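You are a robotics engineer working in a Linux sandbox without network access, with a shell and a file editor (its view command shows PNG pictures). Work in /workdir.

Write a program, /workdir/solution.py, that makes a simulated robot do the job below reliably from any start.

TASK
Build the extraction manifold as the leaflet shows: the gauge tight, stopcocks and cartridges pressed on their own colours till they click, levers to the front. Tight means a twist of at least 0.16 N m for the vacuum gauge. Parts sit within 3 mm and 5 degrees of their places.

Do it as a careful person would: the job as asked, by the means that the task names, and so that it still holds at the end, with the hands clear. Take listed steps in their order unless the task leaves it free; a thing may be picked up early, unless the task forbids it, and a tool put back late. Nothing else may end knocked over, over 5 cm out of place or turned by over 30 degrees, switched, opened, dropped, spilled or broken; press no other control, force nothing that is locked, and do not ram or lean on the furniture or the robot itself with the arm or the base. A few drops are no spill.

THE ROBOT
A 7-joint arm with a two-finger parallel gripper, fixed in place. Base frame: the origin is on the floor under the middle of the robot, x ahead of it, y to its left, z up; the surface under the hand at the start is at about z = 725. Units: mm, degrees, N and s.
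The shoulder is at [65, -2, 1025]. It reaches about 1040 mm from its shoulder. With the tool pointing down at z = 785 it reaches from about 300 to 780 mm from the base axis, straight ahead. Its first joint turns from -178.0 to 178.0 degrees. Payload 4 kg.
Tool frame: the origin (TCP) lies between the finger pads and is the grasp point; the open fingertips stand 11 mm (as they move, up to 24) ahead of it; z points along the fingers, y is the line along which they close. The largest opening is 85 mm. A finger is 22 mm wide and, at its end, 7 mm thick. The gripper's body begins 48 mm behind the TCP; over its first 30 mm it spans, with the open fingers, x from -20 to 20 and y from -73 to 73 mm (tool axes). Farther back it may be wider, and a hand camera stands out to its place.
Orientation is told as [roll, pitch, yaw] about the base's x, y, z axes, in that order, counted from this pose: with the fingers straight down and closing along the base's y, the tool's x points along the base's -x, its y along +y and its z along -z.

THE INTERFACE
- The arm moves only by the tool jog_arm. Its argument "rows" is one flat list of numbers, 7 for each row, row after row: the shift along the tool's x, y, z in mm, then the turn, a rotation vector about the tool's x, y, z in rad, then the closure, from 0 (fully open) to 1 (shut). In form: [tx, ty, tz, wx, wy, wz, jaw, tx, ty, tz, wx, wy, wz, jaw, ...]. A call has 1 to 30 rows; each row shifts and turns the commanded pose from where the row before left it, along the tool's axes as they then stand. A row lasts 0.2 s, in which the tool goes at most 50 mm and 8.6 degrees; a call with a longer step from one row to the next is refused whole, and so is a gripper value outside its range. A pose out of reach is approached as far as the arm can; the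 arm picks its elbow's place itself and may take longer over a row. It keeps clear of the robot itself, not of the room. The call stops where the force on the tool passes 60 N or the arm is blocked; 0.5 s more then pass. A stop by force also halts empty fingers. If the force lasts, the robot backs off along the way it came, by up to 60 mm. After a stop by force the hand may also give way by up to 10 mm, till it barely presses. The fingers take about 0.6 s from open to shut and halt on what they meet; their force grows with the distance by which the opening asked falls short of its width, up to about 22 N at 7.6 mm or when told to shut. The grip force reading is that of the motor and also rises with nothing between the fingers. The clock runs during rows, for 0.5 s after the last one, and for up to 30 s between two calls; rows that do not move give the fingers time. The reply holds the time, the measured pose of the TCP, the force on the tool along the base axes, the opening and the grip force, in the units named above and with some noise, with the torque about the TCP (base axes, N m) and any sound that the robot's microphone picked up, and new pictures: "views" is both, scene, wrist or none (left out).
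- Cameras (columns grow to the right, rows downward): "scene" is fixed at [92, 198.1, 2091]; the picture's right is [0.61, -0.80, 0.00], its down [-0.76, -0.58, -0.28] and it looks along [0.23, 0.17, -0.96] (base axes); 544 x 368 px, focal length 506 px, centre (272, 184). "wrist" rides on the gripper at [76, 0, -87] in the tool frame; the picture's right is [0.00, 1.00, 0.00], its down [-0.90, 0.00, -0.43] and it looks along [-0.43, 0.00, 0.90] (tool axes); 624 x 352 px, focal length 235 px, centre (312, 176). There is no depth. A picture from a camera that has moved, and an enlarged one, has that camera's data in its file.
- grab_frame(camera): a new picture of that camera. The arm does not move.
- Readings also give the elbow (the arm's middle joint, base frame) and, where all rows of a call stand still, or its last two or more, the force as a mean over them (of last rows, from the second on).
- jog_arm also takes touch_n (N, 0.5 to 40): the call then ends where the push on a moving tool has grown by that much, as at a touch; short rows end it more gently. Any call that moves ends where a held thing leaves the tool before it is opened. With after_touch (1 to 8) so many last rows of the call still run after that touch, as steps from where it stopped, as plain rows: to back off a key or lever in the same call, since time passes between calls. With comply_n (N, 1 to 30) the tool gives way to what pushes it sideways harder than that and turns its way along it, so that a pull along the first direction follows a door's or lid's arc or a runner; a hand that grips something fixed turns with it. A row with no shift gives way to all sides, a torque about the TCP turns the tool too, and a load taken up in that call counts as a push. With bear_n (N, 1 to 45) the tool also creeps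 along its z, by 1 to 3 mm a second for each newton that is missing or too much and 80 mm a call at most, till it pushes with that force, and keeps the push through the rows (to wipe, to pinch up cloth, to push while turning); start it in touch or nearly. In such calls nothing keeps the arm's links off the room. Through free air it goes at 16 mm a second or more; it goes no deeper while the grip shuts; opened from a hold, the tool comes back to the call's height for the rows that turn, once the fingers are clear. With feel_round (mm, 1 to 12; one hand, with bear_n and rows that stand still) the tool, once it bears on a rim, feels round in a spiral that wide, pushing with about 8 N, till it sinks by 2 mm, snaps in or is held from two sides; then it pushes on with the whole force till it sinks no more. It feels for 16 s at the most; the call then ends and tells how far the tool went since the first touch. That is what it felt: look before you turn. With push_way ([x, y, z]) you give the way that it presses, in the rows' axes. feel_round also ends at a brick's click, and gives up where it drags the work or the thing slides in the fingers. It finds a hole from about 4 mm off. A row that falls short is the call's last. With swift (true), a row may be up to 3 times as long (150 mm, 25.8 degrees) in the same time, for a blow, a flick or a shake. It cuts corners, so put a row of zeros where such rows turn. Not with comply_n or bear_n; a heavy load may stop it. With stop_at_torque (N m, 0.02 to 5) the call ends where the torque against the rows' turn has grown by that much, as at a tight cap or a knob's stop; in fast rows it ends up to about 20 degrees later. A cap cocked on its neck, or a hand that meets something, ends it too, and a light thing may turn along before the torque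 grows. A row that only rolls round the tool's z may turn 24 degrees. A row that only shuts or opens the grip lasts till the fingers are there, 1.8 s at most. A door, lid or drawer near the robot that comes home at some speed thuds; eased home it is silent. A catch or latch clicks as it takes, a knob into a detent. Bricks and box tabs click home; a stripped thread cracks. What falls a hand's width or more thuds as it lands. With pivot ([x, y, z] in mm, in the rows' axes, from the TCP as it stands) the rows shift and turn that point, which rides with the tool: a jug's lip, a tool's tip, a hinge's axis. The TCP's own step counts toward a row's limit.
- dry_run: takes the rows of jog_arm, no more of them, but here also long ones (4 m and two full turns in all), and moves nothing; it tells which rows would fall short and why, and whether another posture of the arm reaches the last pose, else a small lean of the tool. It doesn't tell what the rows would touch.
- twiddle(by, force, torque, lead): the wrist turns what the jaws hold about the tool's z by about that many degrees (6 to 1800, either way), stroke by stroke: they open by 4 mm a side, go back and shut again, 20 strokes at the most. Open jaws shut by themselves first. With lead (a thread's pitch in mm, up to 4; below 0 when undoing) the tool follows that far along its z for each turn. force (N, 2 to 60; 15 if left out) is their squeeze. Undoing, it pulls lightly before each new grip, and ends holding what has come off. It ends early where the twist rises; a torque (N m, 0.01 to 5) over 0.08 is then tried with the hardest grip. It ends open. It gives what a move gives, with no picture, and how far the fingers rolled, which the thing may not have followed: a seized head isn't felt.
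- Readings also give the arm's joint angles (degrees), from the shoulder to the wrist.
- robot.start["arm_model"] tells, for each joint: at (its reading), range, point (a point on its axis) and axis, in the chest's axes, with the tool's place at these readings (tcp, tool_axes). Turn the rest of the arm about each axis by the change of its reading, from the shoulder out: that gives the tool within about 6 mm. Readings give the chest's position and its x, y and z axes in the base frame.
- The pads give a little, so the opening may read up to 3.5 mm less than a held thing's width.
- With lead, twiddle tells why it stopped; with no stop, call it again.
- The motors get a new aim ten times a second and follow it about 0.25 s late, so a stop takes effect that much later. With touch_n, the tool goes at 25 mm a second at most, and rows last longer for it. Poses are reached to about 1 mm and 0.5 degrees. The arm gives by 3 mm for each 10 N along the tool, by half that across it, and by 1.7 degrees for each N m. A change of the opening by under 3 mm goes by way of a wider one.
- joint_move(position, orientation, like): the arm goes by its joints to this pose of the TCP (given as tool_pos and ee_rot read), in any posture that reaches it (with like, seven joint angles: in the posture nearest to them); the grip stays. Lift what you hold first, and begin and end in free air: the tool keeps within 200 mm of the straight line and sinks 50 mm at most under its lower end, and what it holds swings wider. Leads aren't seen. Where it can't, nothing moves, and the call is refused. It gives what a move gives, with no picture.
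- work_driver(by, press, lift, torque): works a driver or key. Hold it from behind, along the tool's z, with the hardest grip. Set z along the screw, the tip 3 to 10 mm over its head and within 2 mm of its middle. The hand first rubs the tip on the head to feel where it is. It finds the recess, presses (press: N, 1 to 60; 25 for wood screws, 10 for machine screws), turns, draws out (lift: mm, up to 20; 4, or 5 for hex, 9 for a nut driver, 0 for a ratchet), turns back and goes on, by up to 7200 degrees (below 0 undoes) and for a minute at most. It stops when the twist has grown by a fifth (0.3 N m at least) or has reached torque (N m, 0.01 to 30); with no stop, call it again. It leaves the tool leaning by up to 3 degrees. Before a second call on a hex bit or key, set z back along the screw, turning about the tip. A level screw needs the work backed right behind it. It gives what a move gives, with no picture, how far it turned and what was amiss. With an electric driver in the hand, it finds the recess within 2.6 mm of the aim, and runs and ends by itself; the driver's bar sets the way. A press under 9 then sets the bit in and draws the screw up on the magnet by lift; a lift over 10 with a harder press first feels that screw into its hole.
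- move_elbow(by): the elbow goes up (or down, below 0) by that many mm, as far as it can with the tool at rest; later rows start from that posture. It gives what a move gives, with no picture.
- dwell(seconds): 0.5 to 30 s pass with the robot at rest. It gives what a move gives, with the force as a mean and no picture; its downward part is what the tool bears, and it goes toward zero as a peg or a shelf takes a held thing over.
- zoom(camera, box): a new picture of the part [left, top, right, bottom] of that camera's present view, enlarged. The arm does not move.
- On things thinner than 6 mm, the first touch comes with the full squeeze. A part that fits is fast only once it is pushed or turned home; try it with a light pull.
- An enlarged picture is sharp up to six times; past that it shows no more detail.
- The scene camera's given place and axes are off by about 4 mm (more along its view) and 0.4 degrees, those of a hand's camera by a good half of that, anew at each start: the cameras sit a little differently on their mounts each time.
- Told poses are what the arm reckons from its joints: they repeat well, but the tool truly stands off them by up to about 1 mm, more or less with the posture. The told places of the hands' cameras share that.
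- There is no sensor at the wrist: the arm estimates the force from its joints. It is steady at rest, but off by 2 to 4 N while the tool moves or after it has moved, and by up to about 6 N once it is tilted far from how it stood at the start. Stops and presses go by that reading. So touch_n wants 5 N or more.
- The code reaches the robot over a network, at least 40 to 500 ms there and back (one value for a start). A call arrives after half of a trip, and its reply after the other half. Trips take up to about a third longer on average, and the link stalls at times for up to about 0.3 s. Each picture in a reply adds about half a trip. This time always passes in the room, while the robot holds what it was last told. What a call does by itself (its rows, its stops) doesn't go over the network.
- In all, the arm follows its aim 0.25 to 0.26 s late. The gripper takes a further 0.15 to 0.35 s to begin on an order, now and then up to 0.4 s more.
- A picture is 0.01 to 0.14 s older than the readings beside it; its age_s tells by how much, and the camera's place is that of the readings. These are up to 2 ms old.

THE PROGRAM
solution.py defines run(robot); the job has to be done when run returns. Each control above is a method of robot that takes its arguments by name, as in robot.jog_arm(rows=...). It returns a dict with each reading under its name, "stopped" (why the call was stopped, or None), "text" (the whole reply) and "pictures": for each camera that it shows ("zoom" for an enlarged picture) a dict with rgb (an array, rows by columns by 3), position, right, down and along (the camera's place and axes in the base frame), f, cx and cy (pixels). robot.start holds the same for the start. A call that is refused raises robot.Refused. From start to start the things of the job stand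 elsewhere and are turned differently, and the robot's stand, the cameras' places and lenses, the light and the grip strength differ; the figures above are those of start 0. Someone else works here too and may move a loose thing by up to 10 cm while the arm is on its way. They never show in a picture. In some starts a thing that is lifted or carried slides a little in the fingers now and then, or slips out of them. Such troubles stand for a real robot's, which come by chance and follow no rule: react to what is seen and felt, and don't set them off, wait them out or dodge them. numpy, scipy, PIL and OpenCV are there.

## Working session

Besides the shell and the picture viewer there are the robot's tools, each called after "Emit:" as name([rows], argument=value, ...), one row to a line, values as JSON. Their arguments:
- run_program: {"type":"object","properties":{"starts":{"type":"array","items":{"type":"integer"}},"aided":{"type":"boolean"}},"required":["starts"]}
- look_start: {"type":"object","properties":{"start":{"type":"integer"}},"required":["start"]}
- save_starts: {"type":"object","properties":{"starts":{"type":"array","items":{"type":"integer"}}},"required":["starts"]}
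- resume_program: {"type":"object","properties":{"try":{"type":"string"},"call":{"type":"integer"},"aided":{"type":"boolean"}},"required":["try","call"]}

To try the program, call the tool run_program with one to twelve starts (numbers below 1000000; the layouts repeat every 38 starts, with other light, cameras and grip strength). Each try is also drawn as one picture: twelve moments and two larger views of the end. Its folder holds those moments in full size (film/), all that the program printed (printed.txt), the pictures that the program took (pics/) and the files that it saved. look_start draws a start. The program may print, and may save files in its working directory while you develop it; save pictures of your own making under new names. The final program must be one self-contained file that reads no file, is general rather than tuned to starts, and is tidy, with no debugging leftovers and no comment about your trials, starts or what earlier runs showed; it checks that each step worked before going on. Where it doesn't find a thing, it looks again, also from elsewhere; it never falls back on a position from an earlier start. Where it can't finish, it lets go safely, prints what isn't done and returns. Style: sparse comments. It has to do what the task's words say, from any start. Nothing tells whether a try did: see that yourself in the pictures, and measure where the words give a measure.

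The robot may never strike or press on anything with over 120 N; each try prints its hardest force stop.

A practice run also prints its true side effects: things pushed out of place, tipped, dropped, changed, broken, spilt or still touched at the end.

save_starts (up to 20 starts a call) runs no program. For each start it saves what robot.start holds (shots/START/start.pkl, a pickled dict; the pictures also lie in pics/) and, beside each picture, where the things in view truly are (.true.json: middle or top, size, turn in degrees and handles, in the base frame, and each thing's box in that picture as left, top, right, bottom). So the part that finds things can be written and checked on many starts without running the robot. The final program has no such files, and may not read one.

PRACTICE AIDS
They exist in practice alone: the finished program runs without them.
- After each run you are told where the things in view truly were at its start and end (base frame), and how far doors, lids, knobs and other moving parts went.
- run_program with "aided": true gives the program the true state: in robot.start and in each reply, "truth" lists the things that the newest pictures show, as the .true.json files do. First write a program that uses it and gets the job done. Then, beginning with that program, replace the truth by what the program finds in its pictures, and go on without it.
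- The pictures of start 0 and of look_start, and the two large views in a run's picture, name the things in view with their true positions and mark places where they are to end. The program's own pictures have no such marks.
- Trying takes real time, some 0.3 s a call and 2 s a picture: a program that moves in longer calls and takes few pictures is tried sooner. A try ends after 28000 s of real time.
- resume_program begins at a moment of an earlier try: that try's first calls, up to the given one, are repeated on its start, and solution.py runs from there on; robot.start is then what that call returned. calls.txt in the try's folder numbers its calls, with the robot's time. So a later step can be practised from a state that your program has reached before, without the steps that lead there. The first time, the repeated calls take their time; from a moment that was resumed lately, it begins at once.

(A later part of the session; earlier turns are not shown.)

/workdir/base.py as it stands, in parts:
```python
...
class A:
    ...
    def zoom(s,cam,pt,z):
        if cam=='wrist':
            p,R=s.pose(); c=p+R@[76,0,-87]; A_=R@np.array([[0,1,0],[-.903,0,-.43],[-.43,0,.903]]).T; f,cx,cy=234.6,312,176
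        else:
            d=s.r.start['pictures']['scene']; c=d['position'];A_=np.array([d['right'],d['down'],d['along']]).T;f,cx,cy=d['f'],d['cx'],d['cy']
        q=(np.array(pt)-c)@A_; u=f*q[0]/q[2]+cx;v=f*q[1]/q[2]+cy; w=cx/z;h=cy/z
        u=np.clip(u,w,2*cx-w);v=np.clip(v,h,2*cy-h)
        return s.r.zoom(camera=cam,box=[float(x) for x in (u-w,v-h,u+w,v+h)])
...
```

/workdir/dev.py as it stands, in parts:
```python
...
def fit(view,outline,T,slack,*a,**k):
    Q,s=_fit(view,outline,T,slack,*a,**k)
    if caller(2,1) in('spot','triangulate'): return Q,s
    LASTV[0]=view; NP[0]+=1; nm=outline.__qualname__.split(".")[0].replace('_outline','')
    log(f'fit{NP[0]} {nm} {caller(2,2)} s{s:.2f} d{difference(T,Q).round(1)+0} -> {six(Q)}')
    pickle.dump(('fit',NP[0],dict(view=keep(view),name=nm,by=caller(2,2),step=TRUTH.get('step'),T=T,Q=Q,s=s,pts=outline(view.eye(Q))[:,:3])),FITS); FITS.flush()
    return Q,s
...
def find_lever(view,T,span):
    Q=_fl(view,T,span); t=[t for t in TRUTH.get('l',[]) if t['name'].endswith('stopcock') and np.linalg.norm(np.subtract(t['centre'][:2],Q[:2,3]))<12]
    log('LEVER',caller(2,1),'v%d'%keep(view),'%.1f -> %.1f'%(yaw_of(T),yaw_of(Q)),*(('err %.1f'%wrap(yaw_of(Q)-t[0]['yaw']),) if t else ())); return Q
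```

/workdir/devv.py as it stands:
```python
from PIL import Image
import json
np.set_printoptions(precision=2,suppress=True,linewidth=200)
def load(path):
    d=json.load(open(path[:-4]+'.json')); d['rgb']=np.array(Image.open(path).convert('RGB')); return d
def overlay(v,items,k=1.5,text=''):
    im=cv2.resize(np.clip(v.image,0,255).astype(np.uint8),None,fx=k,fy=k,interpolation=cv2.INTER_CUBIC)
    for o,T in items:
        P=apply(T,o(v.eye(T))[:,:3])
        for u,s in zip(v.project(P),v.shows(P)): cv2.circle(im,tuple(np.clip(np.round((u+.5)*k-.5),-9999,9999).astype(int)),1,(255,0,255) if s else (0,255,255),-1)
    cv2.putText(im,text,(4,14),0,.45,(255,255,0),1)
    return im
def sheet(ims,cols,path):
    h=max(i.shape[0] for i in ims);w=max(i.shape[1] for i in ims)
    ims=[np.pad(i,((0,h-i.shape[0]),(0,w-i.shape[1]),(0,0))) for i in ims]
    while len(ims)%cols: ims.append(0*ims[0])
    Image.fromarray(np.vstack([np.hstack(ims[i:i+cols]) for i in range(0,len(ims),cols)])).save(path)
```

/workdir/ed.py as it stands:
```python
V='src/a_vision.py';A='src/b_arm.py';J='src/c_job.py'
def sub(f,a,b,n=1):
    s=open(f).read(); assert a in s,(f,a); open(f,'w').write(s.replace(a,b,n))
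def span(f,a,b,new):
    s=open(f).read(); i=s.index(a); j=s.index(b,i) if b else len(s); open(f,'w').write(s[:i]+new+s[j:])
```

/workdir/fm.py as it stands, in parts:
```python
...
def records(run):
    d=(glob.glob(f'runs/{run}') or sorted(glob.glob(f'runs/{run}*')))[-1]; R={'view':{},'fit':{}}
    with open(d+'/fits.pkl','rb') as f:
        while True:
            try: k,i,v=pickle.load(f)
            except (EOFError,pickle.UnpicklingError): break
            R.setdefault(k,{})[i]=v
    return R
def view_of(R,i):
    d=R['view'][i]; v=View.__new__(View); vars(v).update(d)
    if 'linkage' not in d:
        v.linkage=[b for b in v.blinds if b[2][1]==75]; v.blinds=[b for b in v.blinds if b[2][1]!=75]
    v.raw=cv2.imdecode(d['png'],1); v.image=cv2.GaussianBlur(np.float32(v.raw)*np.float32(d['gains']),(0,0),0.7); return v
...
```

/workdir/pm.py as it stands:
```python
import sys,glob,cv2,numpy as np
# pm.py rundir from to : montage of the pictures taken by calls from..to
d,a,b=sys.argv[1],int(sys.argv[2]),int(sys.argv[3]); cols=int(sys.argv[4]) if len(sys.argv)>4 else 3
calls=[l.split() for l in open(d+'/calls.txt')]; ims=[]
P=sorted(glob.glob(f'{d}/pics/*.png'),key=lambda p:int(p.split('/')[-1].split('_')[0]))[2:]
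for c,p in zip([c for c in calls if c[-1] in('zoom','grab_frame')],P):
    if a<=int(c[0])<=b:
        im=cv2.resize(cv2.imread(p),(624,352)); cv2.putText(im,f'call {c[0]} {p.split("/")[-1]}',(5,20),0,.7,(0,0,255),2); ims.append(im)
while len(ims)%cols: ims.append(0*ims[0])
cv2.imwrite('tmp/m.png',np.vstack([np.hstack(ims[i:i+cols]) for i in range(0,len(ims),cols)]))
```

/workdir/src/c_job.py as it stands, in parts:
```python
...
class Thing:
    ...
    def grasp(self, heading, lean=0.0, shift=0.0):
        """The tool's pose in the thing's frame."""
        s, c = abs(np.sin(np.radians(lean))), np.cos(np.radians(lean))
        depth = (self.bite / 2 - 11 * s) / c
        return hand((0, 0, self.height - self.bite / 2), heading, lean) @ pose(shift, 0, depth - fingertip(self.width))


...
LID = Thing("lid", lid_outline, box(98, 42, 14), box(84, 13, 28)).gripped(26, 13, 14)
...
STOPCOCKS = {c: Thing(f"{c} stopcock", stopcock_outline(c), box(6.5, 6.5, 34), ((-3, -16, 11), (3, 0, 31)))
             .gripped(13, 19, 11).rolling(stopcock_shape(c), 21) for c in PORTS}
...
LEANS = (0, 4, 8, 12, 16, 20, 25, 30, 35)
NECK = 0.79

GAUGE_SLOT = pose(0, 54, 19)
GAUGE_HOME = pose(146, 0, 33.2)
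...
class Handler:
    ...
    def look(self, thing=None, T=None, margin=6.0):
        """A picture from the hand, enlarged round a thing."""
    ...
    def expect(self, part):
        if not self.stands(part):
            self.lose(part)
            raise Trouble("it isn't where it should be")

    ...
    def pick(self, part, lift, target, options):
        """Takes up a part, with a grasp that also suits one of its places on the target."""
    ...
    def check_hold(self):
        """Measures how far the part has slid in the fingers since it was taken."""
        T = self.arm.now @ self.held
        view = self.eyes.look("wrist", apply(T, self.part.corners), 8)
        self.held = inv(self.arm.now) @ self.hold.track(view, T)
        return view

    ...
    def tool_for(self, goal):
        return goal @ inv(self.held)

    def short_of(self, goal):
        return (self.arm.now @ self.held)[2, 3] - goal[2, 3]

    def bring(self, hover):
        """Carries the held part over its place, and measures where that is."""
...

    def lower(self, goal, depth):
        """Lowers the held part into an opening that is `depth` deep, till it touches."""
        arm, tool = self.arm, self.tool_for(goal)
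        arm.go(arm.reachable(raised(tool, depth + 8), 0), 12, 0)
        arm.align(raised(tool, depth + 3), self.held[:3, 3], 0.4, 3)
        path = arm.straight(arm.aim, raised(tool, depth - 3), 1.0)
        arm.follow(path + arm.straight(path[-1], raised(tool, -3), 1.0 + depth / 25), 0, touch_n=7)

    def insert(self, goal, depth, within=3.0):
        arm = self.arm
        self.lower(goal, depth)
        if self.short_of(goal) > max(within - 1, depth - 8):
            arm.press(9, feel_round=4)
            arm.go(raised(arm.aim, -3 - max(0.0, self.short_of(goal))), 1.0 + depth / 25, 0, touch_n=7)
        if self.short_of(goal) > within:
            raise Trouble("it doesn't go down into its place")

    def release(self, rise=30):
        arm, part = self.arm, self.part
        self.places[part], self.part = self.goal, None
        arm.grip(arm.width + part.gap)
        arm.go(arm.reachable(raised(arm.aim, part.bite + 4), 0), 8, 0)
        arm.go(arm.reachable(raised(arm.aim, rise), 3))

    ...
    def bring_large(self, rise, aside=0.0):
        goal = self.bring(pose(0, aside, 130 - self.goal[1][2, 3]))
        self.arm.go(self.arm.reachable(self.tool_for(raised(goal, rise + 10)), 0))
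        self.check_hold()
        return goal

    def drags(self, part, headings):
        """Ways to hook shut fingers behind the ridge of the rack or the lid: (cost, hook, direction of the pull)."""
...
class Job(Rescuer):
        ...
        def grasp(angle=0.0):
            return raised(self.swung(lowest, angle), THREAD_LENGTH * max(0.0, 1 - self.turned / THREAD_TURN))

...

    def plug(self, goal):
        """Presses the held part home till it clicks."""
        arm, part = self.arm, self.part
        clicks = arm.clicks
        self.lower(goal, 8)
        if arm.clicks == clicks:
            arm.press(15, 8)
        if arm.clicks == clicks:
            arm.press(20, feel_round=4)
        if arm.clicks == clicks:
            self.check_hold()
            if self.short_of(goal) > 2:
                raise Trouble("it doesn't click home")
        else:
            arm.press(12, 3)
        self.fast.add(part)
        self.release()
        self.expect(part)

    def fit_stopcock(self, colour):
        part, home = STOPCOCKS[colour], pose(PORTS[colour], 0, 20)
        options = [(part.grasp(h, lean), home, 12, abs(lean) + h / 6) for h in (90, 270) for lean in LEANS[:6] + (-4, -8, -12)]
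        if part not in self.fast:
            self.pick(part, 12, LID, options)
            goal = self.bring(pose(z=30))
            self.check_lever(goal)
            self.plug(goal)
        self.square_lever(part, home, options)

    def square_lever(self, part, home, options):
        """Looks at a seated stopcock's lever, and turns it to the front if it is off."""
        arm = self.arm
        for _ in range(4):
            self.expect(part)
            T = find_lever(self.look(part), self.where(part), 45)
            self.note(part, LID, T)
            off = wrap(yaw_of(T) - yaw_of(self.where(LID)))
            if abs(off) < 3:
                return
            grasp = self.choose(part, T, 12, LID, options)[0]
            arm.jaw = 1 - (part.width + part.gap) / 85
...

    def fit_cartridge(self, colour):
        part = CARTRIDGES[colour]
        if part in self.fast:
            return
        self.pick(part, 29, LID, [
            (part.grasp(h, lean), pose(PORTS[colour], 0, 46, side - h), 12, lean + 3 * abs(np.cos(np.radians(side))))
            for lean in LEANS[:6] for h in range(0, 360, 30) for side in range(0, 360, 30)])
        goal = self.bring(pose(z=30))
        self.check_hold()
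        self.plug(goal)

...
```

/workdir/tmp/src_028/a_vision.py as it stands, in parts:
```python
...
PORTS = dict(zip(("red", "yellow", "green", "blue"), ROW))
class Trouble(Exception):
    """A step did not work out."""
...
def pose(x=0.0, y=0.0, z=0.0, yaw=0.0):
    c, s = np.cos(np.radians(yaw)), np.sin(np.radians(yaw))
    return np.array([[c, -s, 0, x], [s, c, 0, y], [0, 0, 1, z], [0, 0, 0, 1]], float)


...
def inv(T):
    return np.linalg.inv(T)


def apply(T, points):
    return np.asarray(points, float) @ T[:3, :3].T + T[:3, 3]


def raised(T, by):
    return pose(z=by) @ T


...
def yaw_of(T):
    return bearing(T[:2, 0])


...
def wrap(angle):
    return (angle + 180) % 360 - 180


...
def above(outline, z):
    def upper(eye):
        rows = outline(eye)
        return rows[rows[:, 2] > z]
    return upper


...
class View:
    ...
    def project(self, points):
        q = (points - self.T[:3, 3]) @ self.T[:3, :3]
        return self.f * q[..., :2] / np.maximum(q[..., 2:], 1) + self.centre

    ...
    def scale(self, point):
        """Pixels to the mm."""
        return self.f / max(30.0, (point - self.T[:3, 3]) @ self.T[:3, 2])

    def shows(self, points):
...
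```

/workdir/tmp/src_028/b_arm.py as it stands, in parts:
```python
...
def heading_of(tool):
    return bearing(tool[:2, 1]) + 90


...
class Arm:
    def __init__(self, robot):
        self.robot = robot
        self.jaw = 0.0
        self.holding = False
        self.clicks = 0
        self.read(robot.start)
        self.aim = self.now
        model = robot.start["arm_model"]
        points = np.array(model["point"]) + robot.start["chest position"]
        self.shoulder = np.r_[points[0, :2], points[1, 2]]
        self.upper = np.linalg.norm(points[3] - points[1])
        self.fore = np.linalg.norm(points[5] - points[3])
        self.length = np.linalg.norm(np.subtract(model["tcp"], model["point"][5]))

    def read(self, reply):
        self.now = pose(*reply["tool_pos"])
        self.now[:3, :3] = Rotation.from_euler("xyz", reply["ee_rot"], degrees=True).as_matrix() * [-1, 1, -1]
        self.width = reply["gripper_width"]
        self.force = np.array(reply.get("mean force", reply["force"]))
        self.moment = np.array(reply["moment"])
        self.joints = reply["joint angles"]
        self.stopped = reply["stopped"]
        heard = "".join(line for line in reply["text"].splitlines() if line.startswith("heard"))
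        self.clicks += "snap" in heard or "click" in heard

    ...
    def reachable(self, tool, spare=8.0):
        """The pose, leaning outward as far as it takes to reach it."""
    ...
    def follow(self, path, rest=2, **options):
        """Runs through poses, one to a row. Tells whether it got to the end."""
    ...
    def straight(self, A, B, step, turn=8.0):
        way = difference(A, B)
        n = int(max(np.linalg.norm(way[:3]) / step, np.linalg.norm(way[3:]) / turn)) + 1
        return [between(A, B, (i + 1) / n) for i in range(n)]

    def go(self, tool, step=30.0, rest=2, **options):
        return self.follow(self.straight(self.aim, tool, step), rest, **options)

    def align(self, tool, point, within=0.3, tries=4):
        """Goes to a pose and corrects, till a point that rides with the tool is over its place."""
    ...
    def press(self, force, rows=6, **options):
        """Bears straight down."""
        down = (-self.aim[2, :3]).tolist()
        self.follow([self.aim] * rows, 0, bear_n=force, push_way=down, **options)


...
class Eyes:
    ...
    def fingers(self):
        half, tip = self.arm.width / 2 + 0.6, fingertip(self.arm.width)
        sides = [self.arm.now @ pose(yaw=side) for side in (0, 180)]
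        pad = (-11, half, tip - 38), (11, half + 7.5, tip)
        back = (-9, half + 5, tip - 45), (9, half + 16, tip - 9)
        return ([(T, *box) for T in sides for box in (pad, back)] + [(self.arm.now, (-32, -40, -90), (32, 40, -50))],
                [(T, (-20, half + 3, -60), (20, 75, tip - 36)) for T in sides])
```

```bash
cd /workdir && cat fm.py | head -40; grep -E "^fit.* tri" runs/029_start21/log.txt | head -9 | tail -2; python3 fm.py 029_start26 3 1 v86 v88 v83 && cp tmp/m.png tmp/m1.png; python3 pm.py runs/029_start21 44 49 && python3 -c "
import cv2,numpy as np
a=cv2.imread('tmp/m1.png');b=cv2.imread('tmp/m.png');print(a.shape,b.shape);cv2.imwrite('tmp/m.png',np.vstack([a,b]))"; grep -h "HOLD.*stopcock" runs/*/log.txt | grep -oE "yaw -?[0-9.]+" | awk '{a=$2<0?-$2:$2; printf "%d\n", a}' | sort -n | uniq -c | tr '\n' ';'
```

```text
import sys,glob,pickle
exec(''.join(open(f).read() for f in sorted(glob.glob('src/*.py')))); exec(open('devv.py').read())
def records(run):
    d=(glob.glob(f'runs/{run}') or sorted(glob.glob(f'runs/{run}*')))[-1]; R={'view':{},'fit':{}}
    with open(d+'/fits.pkl','rb') as f:
        while True:
            try: k,i,v=pickle.load(f)
            except (EOFError,pickle.UnpicklingError): break
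            R.setdefault(k,{})[i]=v
    return R
def view_of(R,i):
    d=R['view'][i]; v=View.__new__(View); vars(v).update(d)
    if 'linkage' not in d:
        v.linkage=[b for b in v.blinds if b[2][1]==75]; v.blinds=[b for b in v.blinds if b[2][1]!=75]
    v.raw=cv2.imdecode(d['png'],1); v.image=cv2.GaussianBlur(np.float32(v.raw)*np.float32(d['gains']),(0,0),0.7); return v
if __name__=='__main__':
    R=records(sys.argv[1]); ims=[]
    for n in sys.argv[4:]:
        if n[0]=='v': ims.append(overlay(view_of(R,int(n[1:])),[],float(sys.argv[3]),n)); continue
        f=R['fit'][int(n)]; v=view_of(R,f['view'])
        ims.append(overlay(v,[(lambda e:f['pts'],f['Q'])],float(sys.argv[3]),f"{n} #{v.call} {f['by']} {f['s']:.2f}"))
    sheet(ims,int(sys.argv[2]),'tmp/m.png')
fit71 tri s0.62 -> [697.4 293.8 771.7 28.3 47.9]
fit72 tri s0.40 -> [697.3 293.6 771.8 76.3 131.6]
(352, 1872, 3) (704, 1872, 3)
    119 0;      9 1;      1 2;      1 3;      2 5;      1 10;      1 11;      2 12;      2 13;     10 14;      3 16;      1 17;      1 33;
```

View /workdir/tmp/m.png

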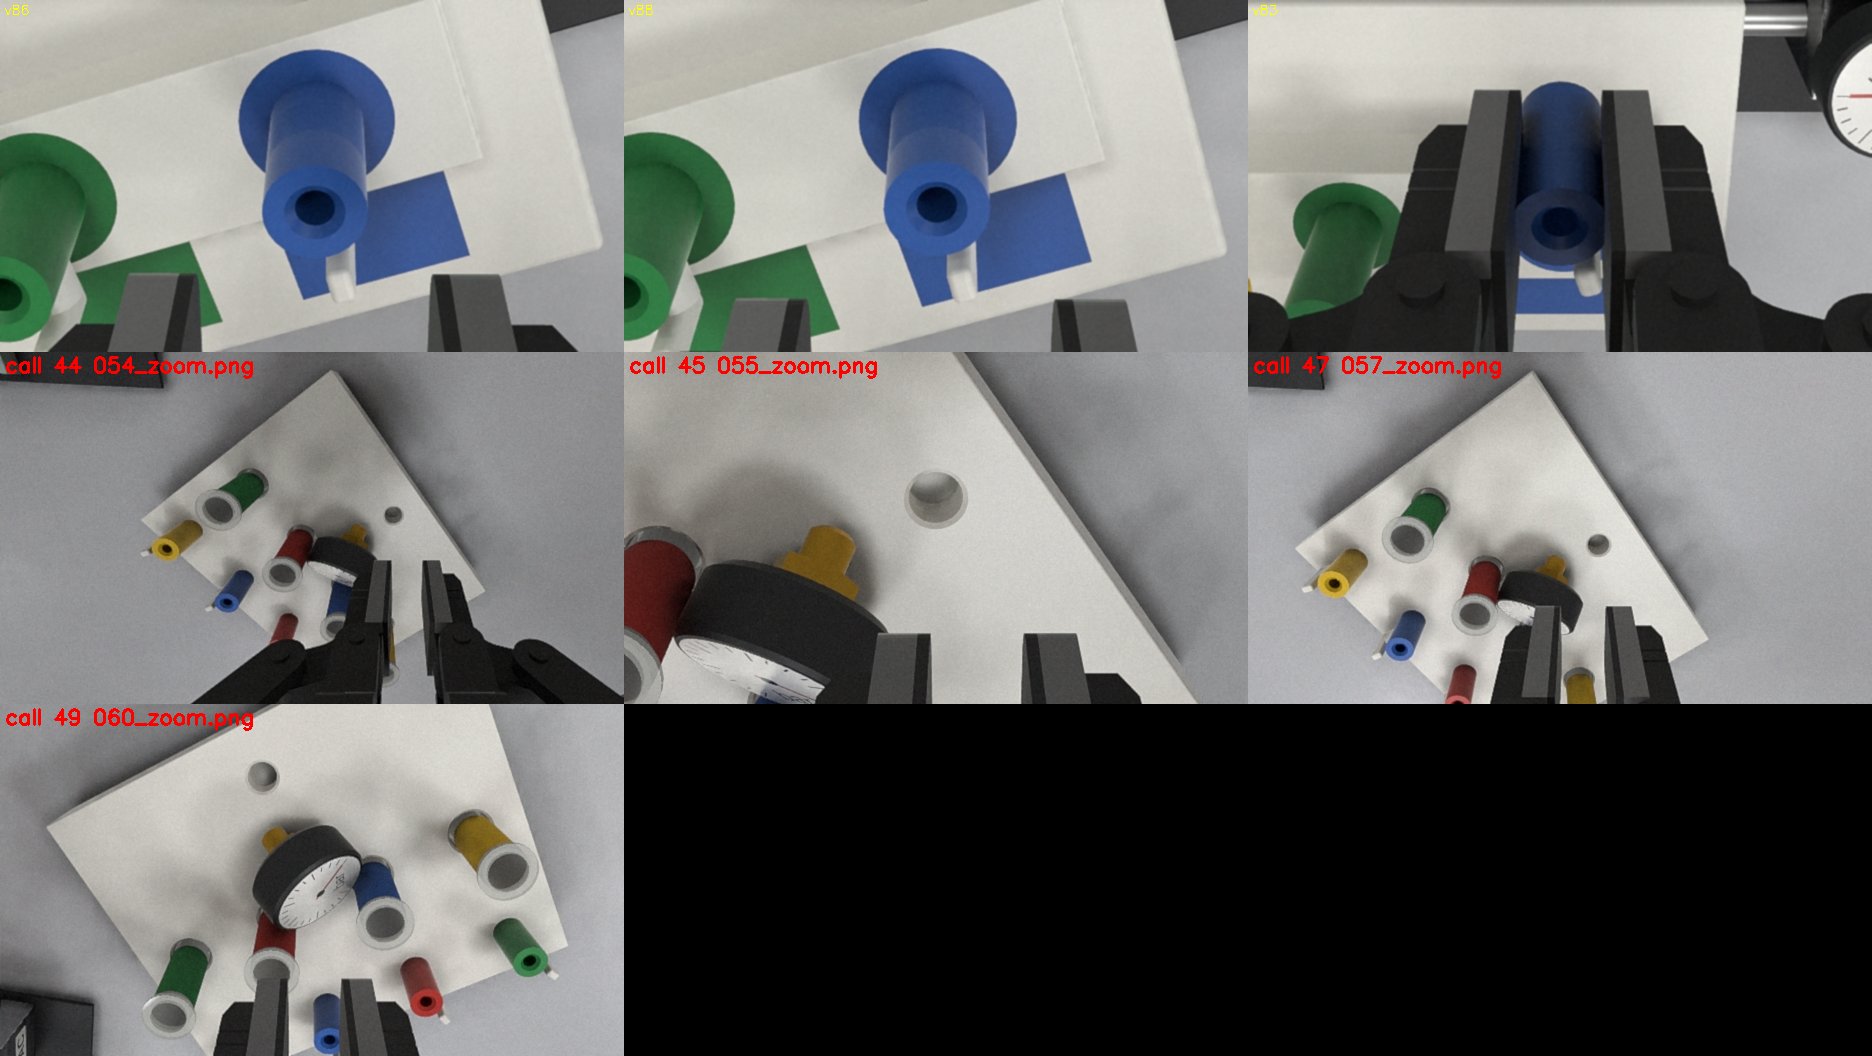

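```bash
cd /workdir && cat > tmp/t20.py <<'E'
import sys; sys.path.insert(0,'.')
from fm import *
import os
D=[]
for d in sorted(glob.glob('runs/*/fits.pkl')):
    run=d.split('/')[1]
    if int(run[:3])<12: continue
    try: R=records(run)
    except Exception as e: continue
    for n,f in R['fit'].items():
        st=f.get('step') or ''
        if 'stopcock' in st and (f['by'].startswith(('pick<','check_lever<','sight<bring')) or f['by'].startswith('stands<expect') and f['T'][2,3]>800):
            v=R['view'][f['view']]; t=[t for t in v['truth'] or [] if t['name']==st]
            if t: D.append(dict(run=run,n=n,by=f['by'].split('<')[0],Q=f['Q'],view=v,t=t[0],colour=st.split()[0]))
pickle.dump(D,open('tmp/levers.pkl','wb'))
import collections; print(collections.Counter(d['by'] for d in D))
E
python3 tmp/t20.py; cat > tmp/t21.py <<'E'
import sys; sys.path.insert(0,'.')
from fm import *
D=pickle.load(open('tmp/levers.pkl','rb')); E={}; ims=[]
for d in D:
    v=view_of({'view':{0:d['view']}},0); T=d['Q']; part=STOPCOCKS[d['colour']]
    if d['by']=='sight':
        T=pose(*d['t']['centre'],d['t']['yaw'])@pose(0,4.75,-17); T=T@pose(yaw=(heading_of(inv(T)@v.now))%180-90)
        T=fit(v,above(part.outline,32),T,(1.5,1.5,0,0,0,0),(1.5,1,.5))[0]
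    Q=find_lever(v,T,20); e=wrap(yaw_of(Q)-d['t']['yaw']); E.setdefault(d['by'],[]).append(e)
    tw=wrap(d['t']['yaw']-heading_of(v.now)); tw=tw%180-90
    if abs(e)>1.8:
        print(d['run'],d['n'],d['by'],round(e,1),'twist',round(tw)); c=v.project(apply(T,(0,-8,32))); s=v.scale(apply(T,(0,-8,32)))
        M=np.array([[7/s,0,100-c[0]*7/s],[0,7/s,100-c[1]*7/s]]); im=cv2.warpAffine(v.raw,M,(200,200))[...,::-1].copy(); cv2.putText(im,f"{d['by']} {e:.0f}",(2,12),0,.5,(0,0,255),1); ims.append(im)
for k,e in E.items(): print(k,len(e),np.percentile(np.abs(e),[50,90,97,100]).round(1))
ims=ims[:36]
while len(ims)%9: ims.append(0*ims[0])
cv2.imwrite('tmp/m.png',np.vstack([np.hstack(ims[i:i+9]) for i in range(0,len(ims),9)]))
E
python3 tmp/t21.py
```

```text
Counter({'pick': 358, 'sight': 149, 'check_lever': 120, 'stands': 57})
015_start0 84 pick 75.7 twist 0
015_start0 105 sight 32.7 twist -14
015_start1 79 pick 74.3 twist 0
015_start1 90 pick 103.2 twist -87
015_start1 92 pick 73.6 twist -87
015_start11 116 pick 73.4 twist -1
015_start19 107 pick 70.9 twist 0
015_start2 98 pick 76.3 twist 0
015_start8 96 pick 102.0 twist 0
015_start8 107 sight -32.7 twist 14
016_start10 97 pick 72.1 twist 1
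016_start10 104 pick 71.4 twist 0
016_start10 111 pick 72.1 twist 0
016_start10 118 pick 70.3 twist 0
016_start12 100 pick 84.5 twist -1
016_start12 107 pick 74.2 twist 0
016_start12 114 pick 76.5 twist 0
016_start12 121 pick 77.2 twist 0
016_start13 92 pick 73.7 twist 0
016_start13 99 pick 108.7 twist 1
016_start13 106 pick 70.2 twist 1
016_start13 114 pick 105.7 twist 0
016_start3 93 pick 73.2 twist 0
016_start3 100 pick 72.9 twist 1
016_start3 107 pick 75.0 twist 0
016_start3 115 pick 73.4 twist 0
016_start4 105 pick 74.6 twist 0
016_start4 112 pick 74.6 twist 0
016_start4 119 pick 73.8 twist 1
016_start4 126 pick 73.5 twist 1
016_start5 93 pick 75.4 twist 0
016_start5 100 pick 98.0 twist -1
016_start5 107 pick 74.6 twist 1
016_start5 114 pick 73.1 twist -1
016_start7 96 pick 73.9 twist 1
016_start7 103 pick 75.2 twist 0
016_start7 104 sight -5.9 twist 1
016_start7 110 pick 73.7 twist 0
016_start7 117 pick 76.9 twist 0
016_start9 93 pick 74.3 twist 0
016_start9 100 pick 74.6 twist -1
016_start9 107 pick 72.6 twist 0
016_start9 114 pick 74.1 twist 0
017_start15 107 sight 1.8 twist 14
017_start16 118 sight -14.9 twist -4
017_start18 99 sight -2.4 twist -13
017_start46 145 sight -14.4 twist -5
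017_start46 155 sight -2.7 twist -14
019_start38 102 sight 13.9 twist 0
019_start38 118 sight -18.6 twist -1
019_start44 90 sight 13.2 twist 0
019_start57 125 check_lever 1.9 twist 13
019_start57 129 check_lever -52.1 twist 14
025_start45 105 sight 3.3 twist 0
025_start51 129 sight 18.8 twist 1
029_start24 118 sight 19.6 twist 0
029_start26 124 stands 1.8 twist 17
029_start26 125 stands 1.9 twist 17
029_start26 142 stands -15.6 twist 14
029_start26 143 stands -15.5 twist 14
pick 358 [  0.3  71.6  75.5 108.7]
sight 149 [ 0.4  1.5 16.9 32.7]
check_lever 120 [ 0.4  0.9  1.4 52.1]
stands 57 [ 0.4  1.1  6.3 15.6]
```

View /workdir/tmp/m.png

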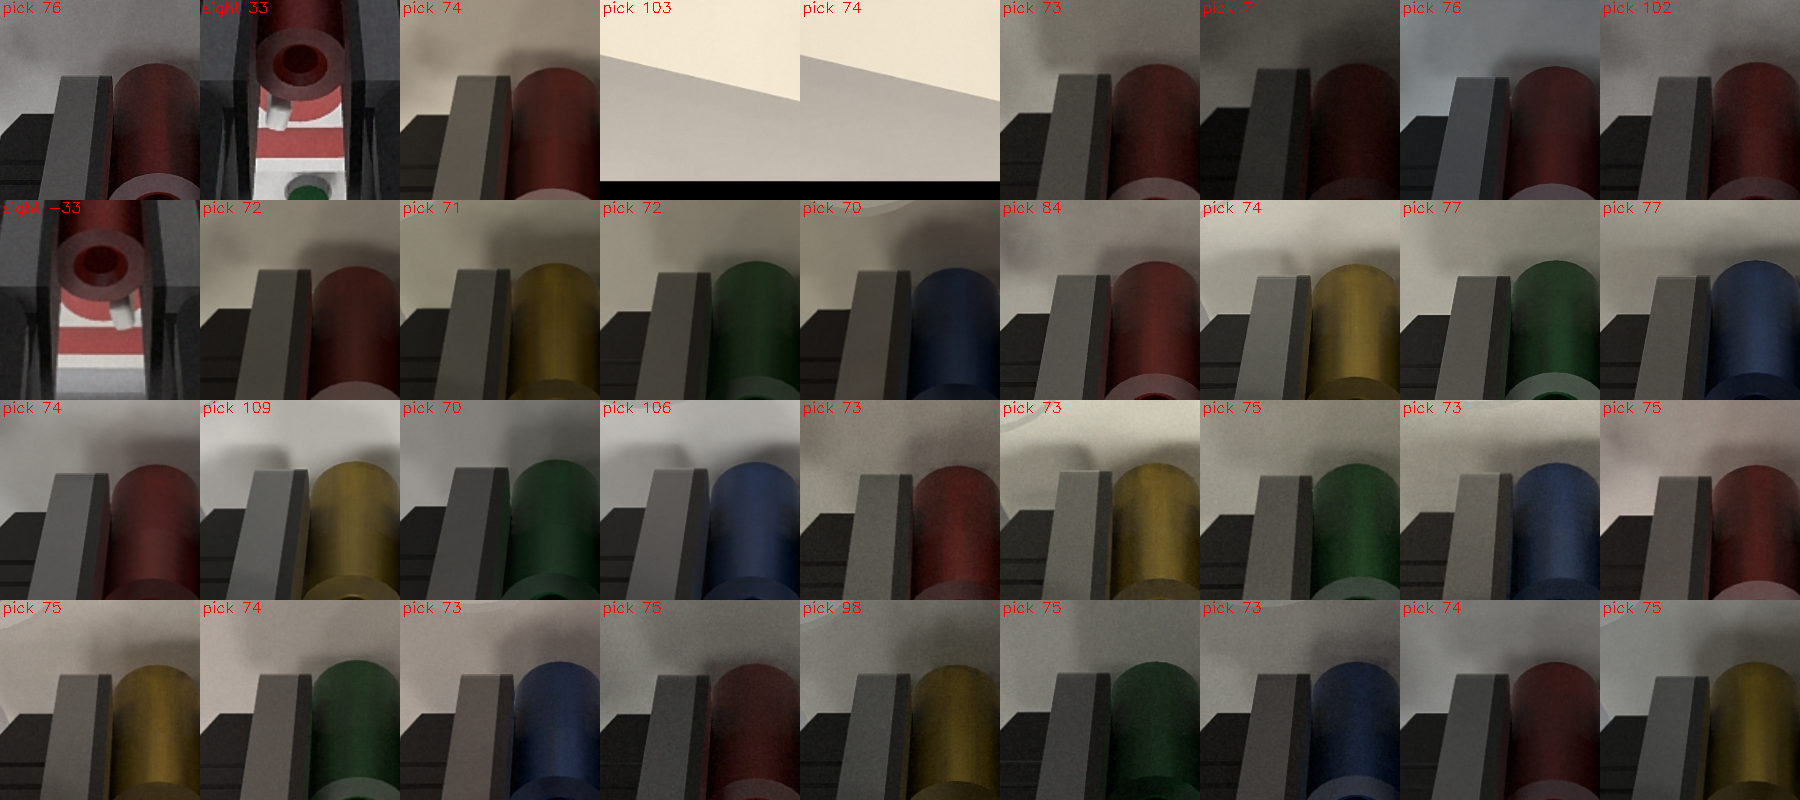

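```bash
cd /workdir && cat > solution.py <<'E'
import numpy as np
def run(robot):
    def show(r,tag):
        z=robot.zoom(camera='wrist',box=[250,150,380,250])
        print(tag,r['ee_rot'],r['moment'],r['gripper_width'],[(t['centre'],t['yaw']) for t in z['truth'] if t['name'] in('blue stopcock','manifold lid')],[l for l in r['text'].split('\n') if l.startswith('heard')])
    show(robot.dwell(seconds=.5),'start')
    for i in range(4):
        show(robot.jog_arm(rows=[0,0,0,0,0,np.radians(-1.5),1]*2+[0,0,0,0,0,0,1]*2),'turn')
    show(robot.jog_arm(rows=[0,0,0,0,0,0,.7]*2),'open')
E
```

```text
(no output)
```

Emit:
resume_program(try="029_start26", call=321, aided=true)

```text
start 26: the program ran to its end; ended at 511 s after 12 calls; force stops 0; side effects: none; picture: runs/030_start26/film.png
truly, at the start (base frame, mm): vacuum tank middle [373.0, 423.0, 771.0], turned -147.0 degrees; grey tube rack middle [59.0, 541.0, 760.0], turned 136.0 degrees; collection tube middle [94.0, 663.0, 763.0], turned -48.0 degrees; collection tube middle [122.0, 631.0, 763.0], turned -48.0 degrees; collection tube middle [150.0, 600.0, 763.0], turned -48.0 degrees; collection tube middle [178.0, 569.0, 763.0], turned -48.0 degrees; manifold lid middle [226.0, 737.0, 739.0], turned -110.0 degrees; red stopcock middle [564.0, 289.0, 762.0], turned -24.0 degrees; red cartridge middle [563.0, 357.0, 763.0], turned -39.0 degrees; yellow stopcock middle [496.0, 344.0, 762.0], turned -59.0 degrees; yellow cartridge middle [629.0, 305.0, 763.0], turned -39.0 degrees; green stopcock middle [598.0, 263.0, 762.0], turned -9.0 degrees; green cartridge middle [531.0, 384.0, 763.0], turned -39.0 degrees; blue stopcock middle [530.0, 317.0, 762.0], turned -49.0 degrees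; blue cartridge middle [596.0, 331.0, 763.0], turned -39.0 degrees; vacuum gauge middle [614.0, 386.0, 760.0], turned -39.0 degrees
truly, at the end (base frame, mm): vacuum tank middle [373.0, 423.0, 771.0], turned -147.0 degrees; grey tube rack middle [400.0, 441.0, 773.0], turned 33.0 degrees; collection tube middle [348.0, 407.0, 775.0], turned -86.0 degrees; collection tube middle [383.0, 430.0, 775.0], turned -87.0 degrees; collection tube middle [418.0, 453.0, 775.0], turned -72.0 degrees; collection tube middle [453.0, 476.0, 775.0], turned -72.0 degrees; manifold lid middle [401.0, 441.0, 826.0], turned -146.0 degrees; red stopcock middle [450.0, 480.0, 849.0], turned -147.0 degrees; red cartridge middle [563.0, 357.0, 763.0], turned -39.0 degrees; yellow stopcock middle [416.0, 457.0, 849.0], turned -148.0 degrees; yellow cartridge middle [629.0, 304.0, 763.0], turned -39.0 degrees; green stopcock middle [381.0, 434.0, 849.0], turned -146.0 degrees; green cartridge middle [531.0, 384.0, 763.0], turned -39.0 degrees; blue stopcock middle [346.0, 410.0, 849.0], turned -150.0 degrees; blue cartridge middle [596.0, 331.0, 763.0], turned -39.0 degrees; vacuum gauge middle [278.0, 361.0, 774.0], turned 79.0 degrees
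start [0.0, 0.0, 104.1] [0.08, -0.01, 0.03] 13.3 [([401.0, 441.0, 826.0], -147.0), ([346.0, 410.0, 849.0], -150.0)] []
turn [0.0, -0.1, 106.7] [0.12, 0.03, -0.16] 12.9 [([401.0, 441.0, 826.0], -146.0), ([346.0, 410.0, 849.0], -149.0)] []
turn [0.0, -0.1, 109.9] [0.07, -0.17, -0.15] 12.9 [([401.0, 441.0, 826.0], -146.0), ([346.0, 410.0, 849.0], -149.0)] []
turn [0.0, -0.1, 112.6] [-0.02, -0.01, -0.24] 12.9 [([401.0, 441.0, 826.0], -146.0), ([346.0, 410.0, 849.0], -149.0)] []
turn [0.0, -0.1, 115.4] [-0.11, -0.06, -0.17] 12.9 [([401.0, 441.0, 826.0], -146.0), ([346.0, 410.0, 849.0], -149.0)] []
open [0.0, -0.1, 115.9] [-0.18, 0.06, 0.02] 25.5 [([401.0, 441.0, 826.0], -146.0), ([346.0, 410.0, 849.0], -150.0)] []
```

```bash
cd /workdir && cat > tmp/e.py <<'E'
from ed import *
sub(A,"        self.clicks = 0\n","        self.clicked = False\n")
sub(A,'self.clicks += "snap"','self.clicked |= "snap"')
span(J,"    def lower(self, goal, depth):","    def insert(",'''    def lower(self, goal, depth, short=-3.0):
        """Lowers the held part into an opening that is `depth` deep, till it touches or is `short` of its goal."""
        arm, tool = self.arm, self.tool_for(goal)
        arm.go(arm.reachable(raised(tool, depth + 8), 0), 12, 0)
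        arm.align(raised(tool, depth + 3), self.held[:3, 3], 0.4, 3)
        arm.clicked = False
        path = arm.straight(arm.aim, raised(tool, depth - 3), 1.0)
        arm.follow(path + arm.straight(path[-1], raised(tool, short), 1.0 + depth / 25), 0, touch_n=7)

''')
span(J,"    def plug(self, goal):","    def fit_cartridge(",'''    def plug(self, goal):
        """Presses the held part, whose nozzle is in its socket, home till it clicks."""
        arm, part = self.arm, self.part
        arm.go(raised(self.tool_for(goal), -3), 1.3, 0, touch_n=7)
        if not arm.clicked:
            arm.press(15, 8)
        if not arm.clicked:
            arm.press(20, feel_round=4)
        if arm.clicked:
            arm.press(12, 3)
        else:
            self.check_hold()
            if self.short_of(goal) > 2:
                raise Trouble("it doesn't click home")
        self.fast.add(part)
        self.release()
        self.expect(part)

    def fit_stopcock(self, colour):
        part = STOPCOCKS[colour]
        if part in self.fast:
            return
        self.pick(part, 12, LID, [(part.grasp(h, lean), pose(PORTS[colour], 0, 20), 12, abs(lean) + h / 6)
                                  for h in (90, 270) for lean in LEANS[:6] + (-4, -8, -12)])
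        goal = self.bring(pose(z=30))
        # It can't be turned once it has clicked, so the lever is checked again at the last moment.
        for again in range(4):
            turned = self.check_lever(goal)
            self.lower(goal, 8, 5)
            if self.arm.clicked or again and not turned or abs(wrap(yaw_of(self.lever_seen()) - yaw_of(goal))) < 3.3:
                break
            self.arm.go(raised(self.arm.aim, 12), 4, 0)
        self.plug(goal)

    def lever_seen(self):
        """The held stopcock's pose, turned as its lever shows."""
        T = self.arm.now @ self.held
        T = T @ pose(yaw=heading_of(inv(self.held)) % 180 - 90)
        view = self.eyes.look("wrist", apply(T, self.part.corners), 8)
        return find_lever(view, fit(view, above(self.part.outline, 32), T, (1, 1, 0, 0, 0, 0), (1, 0.5))[0], 20)

    def check_lever(self, goal):
        """Holds the white lever against the lid's coloured field. Tells whether the stopcock has turned in the fingers."""
        arm, lever = self.arm, np.array([0, -13.5, 30.7])
        for _ in range(3):
            before = self.held
            square = before @ pose(yaw=heading_of(inv(before)) % 180 - 90)
            ray = lever - (inv(square) @ self.eyes.seat)[:3, 3]
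            behind_it = lever - ray * (lever[2] + 26) / ray[2]
            arm.go(arm.reachable(goal @ pose(-behind_it[0], -27.5 - behind_it[1], 20) @ inv(square), 0), 15)
            self.check_hold()
            if np.allclose(before, self.held):
                break
        twist = np.clip(yaw_of(inv(arm.now @ square) @ self.lever_seen()), -LEVER_PLAY, LEVER_PLAY)
        turn = twist - yaw_of(inv(square) @ self.held)
        if abs(turn) > 1.8:
            self.held, self.hold.bias = self.held @ pose(yaw=turn), pose(yaw=-turn) @ self.hold.bias
        return abs(turn) > 1.8

''')
sub(J,"""        self.check_hold()
        self.plug(goal)
""","""        self.check_hold()
        self.lower(goal, 8, 5)
        self.plug(goal)
""")
sub(J,"NECK = 0.79\n","NECK = 0.79\nLEVER_PLAY = 15\n")
E
PYTHONPATH=. python3 tmp/e.py; grep -n "clicks" src/*.py; awk '{printf "%s:%s:%s ", $1,int($2),substr($4,1,1)}' runs/028_start24/calls.txt | grep -oE "12[0-9]:.* 175:" | cut -c1-600;echo; awk '$1>440{printf "%s:%s:%s ", $1,int($2),substr($4,1,1)}' runs/028_start25/calls.txt
```

```text
src/c_job.py:910:        """Presses the held part, whose nozzle is in its socket, home till it clicks."""
124:j 59:125:j 60:126:j 61:128:j 62:129:j 63:130:j 64:131:j 65:132:j 66:134:j 67:135:j 68:136:j 69:137:j 70:138:j 71:139:j 72:140:j 73:144:j 74:144:z 75:146:j 76:147:j 77:149:j 78:151:j 79:153:j 80:153:z 81:154:j 82:158:j 83:158:z 84:160:j 85:160:z 86:161:j 87:162:j 88:164:j 89:170:j 90:172:j 91:173:j 92:174:j 93:174:z 94:179:j 95:179:z 96:179:z 97:180:j 98:182:j 99:184:j 100:186:j 101:186:z 102:187:j 103:191:j 104:191:z 105:191:z 106:193:j 107:194:j 108:199:j 109:201:j 110:202:j 111:203:j 112:203:z 113:207:j 114:207:z 115:207:z 116:208:j 117:209:j 118:212:j 119:213:j 120:214:z 121:215:j 122:2

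441:798:z 442:799:j 443:801:j 444:802:j 445:805:j 446:806:j 447:806:z 448:808:j 449:811:j 450:815:j 451:815:z 452:815:z 453:817:j 454:818:j 455:820:j 456:821:j 457:823:j 458:825:j 459:827:j 460:844:j 461:844:z 462:847:j 463:856:j 464:857:j 465:858:j 466:860:j 467:861:j 468:863:j 469:868:j 470:869:j 471:870:j 472:871:j 473:873:j 474:876:j 475:878:j 476:878:z 477:882:j 478:883:z 479:886:j 480:886:z 481:889:j 482:895:j 483:895:z 484:895:z 485:897:j 486:900:j 487:902:j 488:902:z 489:906:j 490:906:z 491:910:j 492:910:z 493:913:j 494:918:j 495:918:z 496:918:z 497:920:j 498:921:z 499:927:j 500:927:z 501:933:j 502:939:j 503:939:z 504:940:z 505:941:j 506:942:j 507:945:j 508:947:j 509:947:z 510:949:j 511:952:j 512:956:j 513:956:z 514:956:z 515:957:j 516:959:j 517:960:j 518:962:j 519:963:j 520:966:j 521:969:j 522:970:j 523:972:j 524:973:j 525:974:j 526:975:z 527:978:j 528:984:j 529:984:z 530:984:z 531:985:j 532:987:j 533:988:j 534:991:j 535:992:j 536:993:z 537:994:j 538:998:j 539:1002:j 540:1002:z 541:1002:z 542:1003:j 543:1005:j 544:1008:j 545:1010:j 546:1011:j 547:1013:j 548:1015:j 549:1016:j 550:1016:z 551:1018:j 
```

```bash
cd /workdir && python3 pm.py runs/028_start25 447 476 3 && cp tmp/m.png tmp/m1.png; python3 pm.py runs/028_start24 112 134 3 && python3 -c "
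import cv2,numpy as np
a=cv2.imread('tmp/m1.png');b=cv2.imread('tmp/m.png');cv2.imwrite('tmp/m.png',cv2.resize(np.vstack([a,b]),None,fx=.8,fy=.8,interpolation=cv2.INTER_AREA))"
```

```text
(no output)
```

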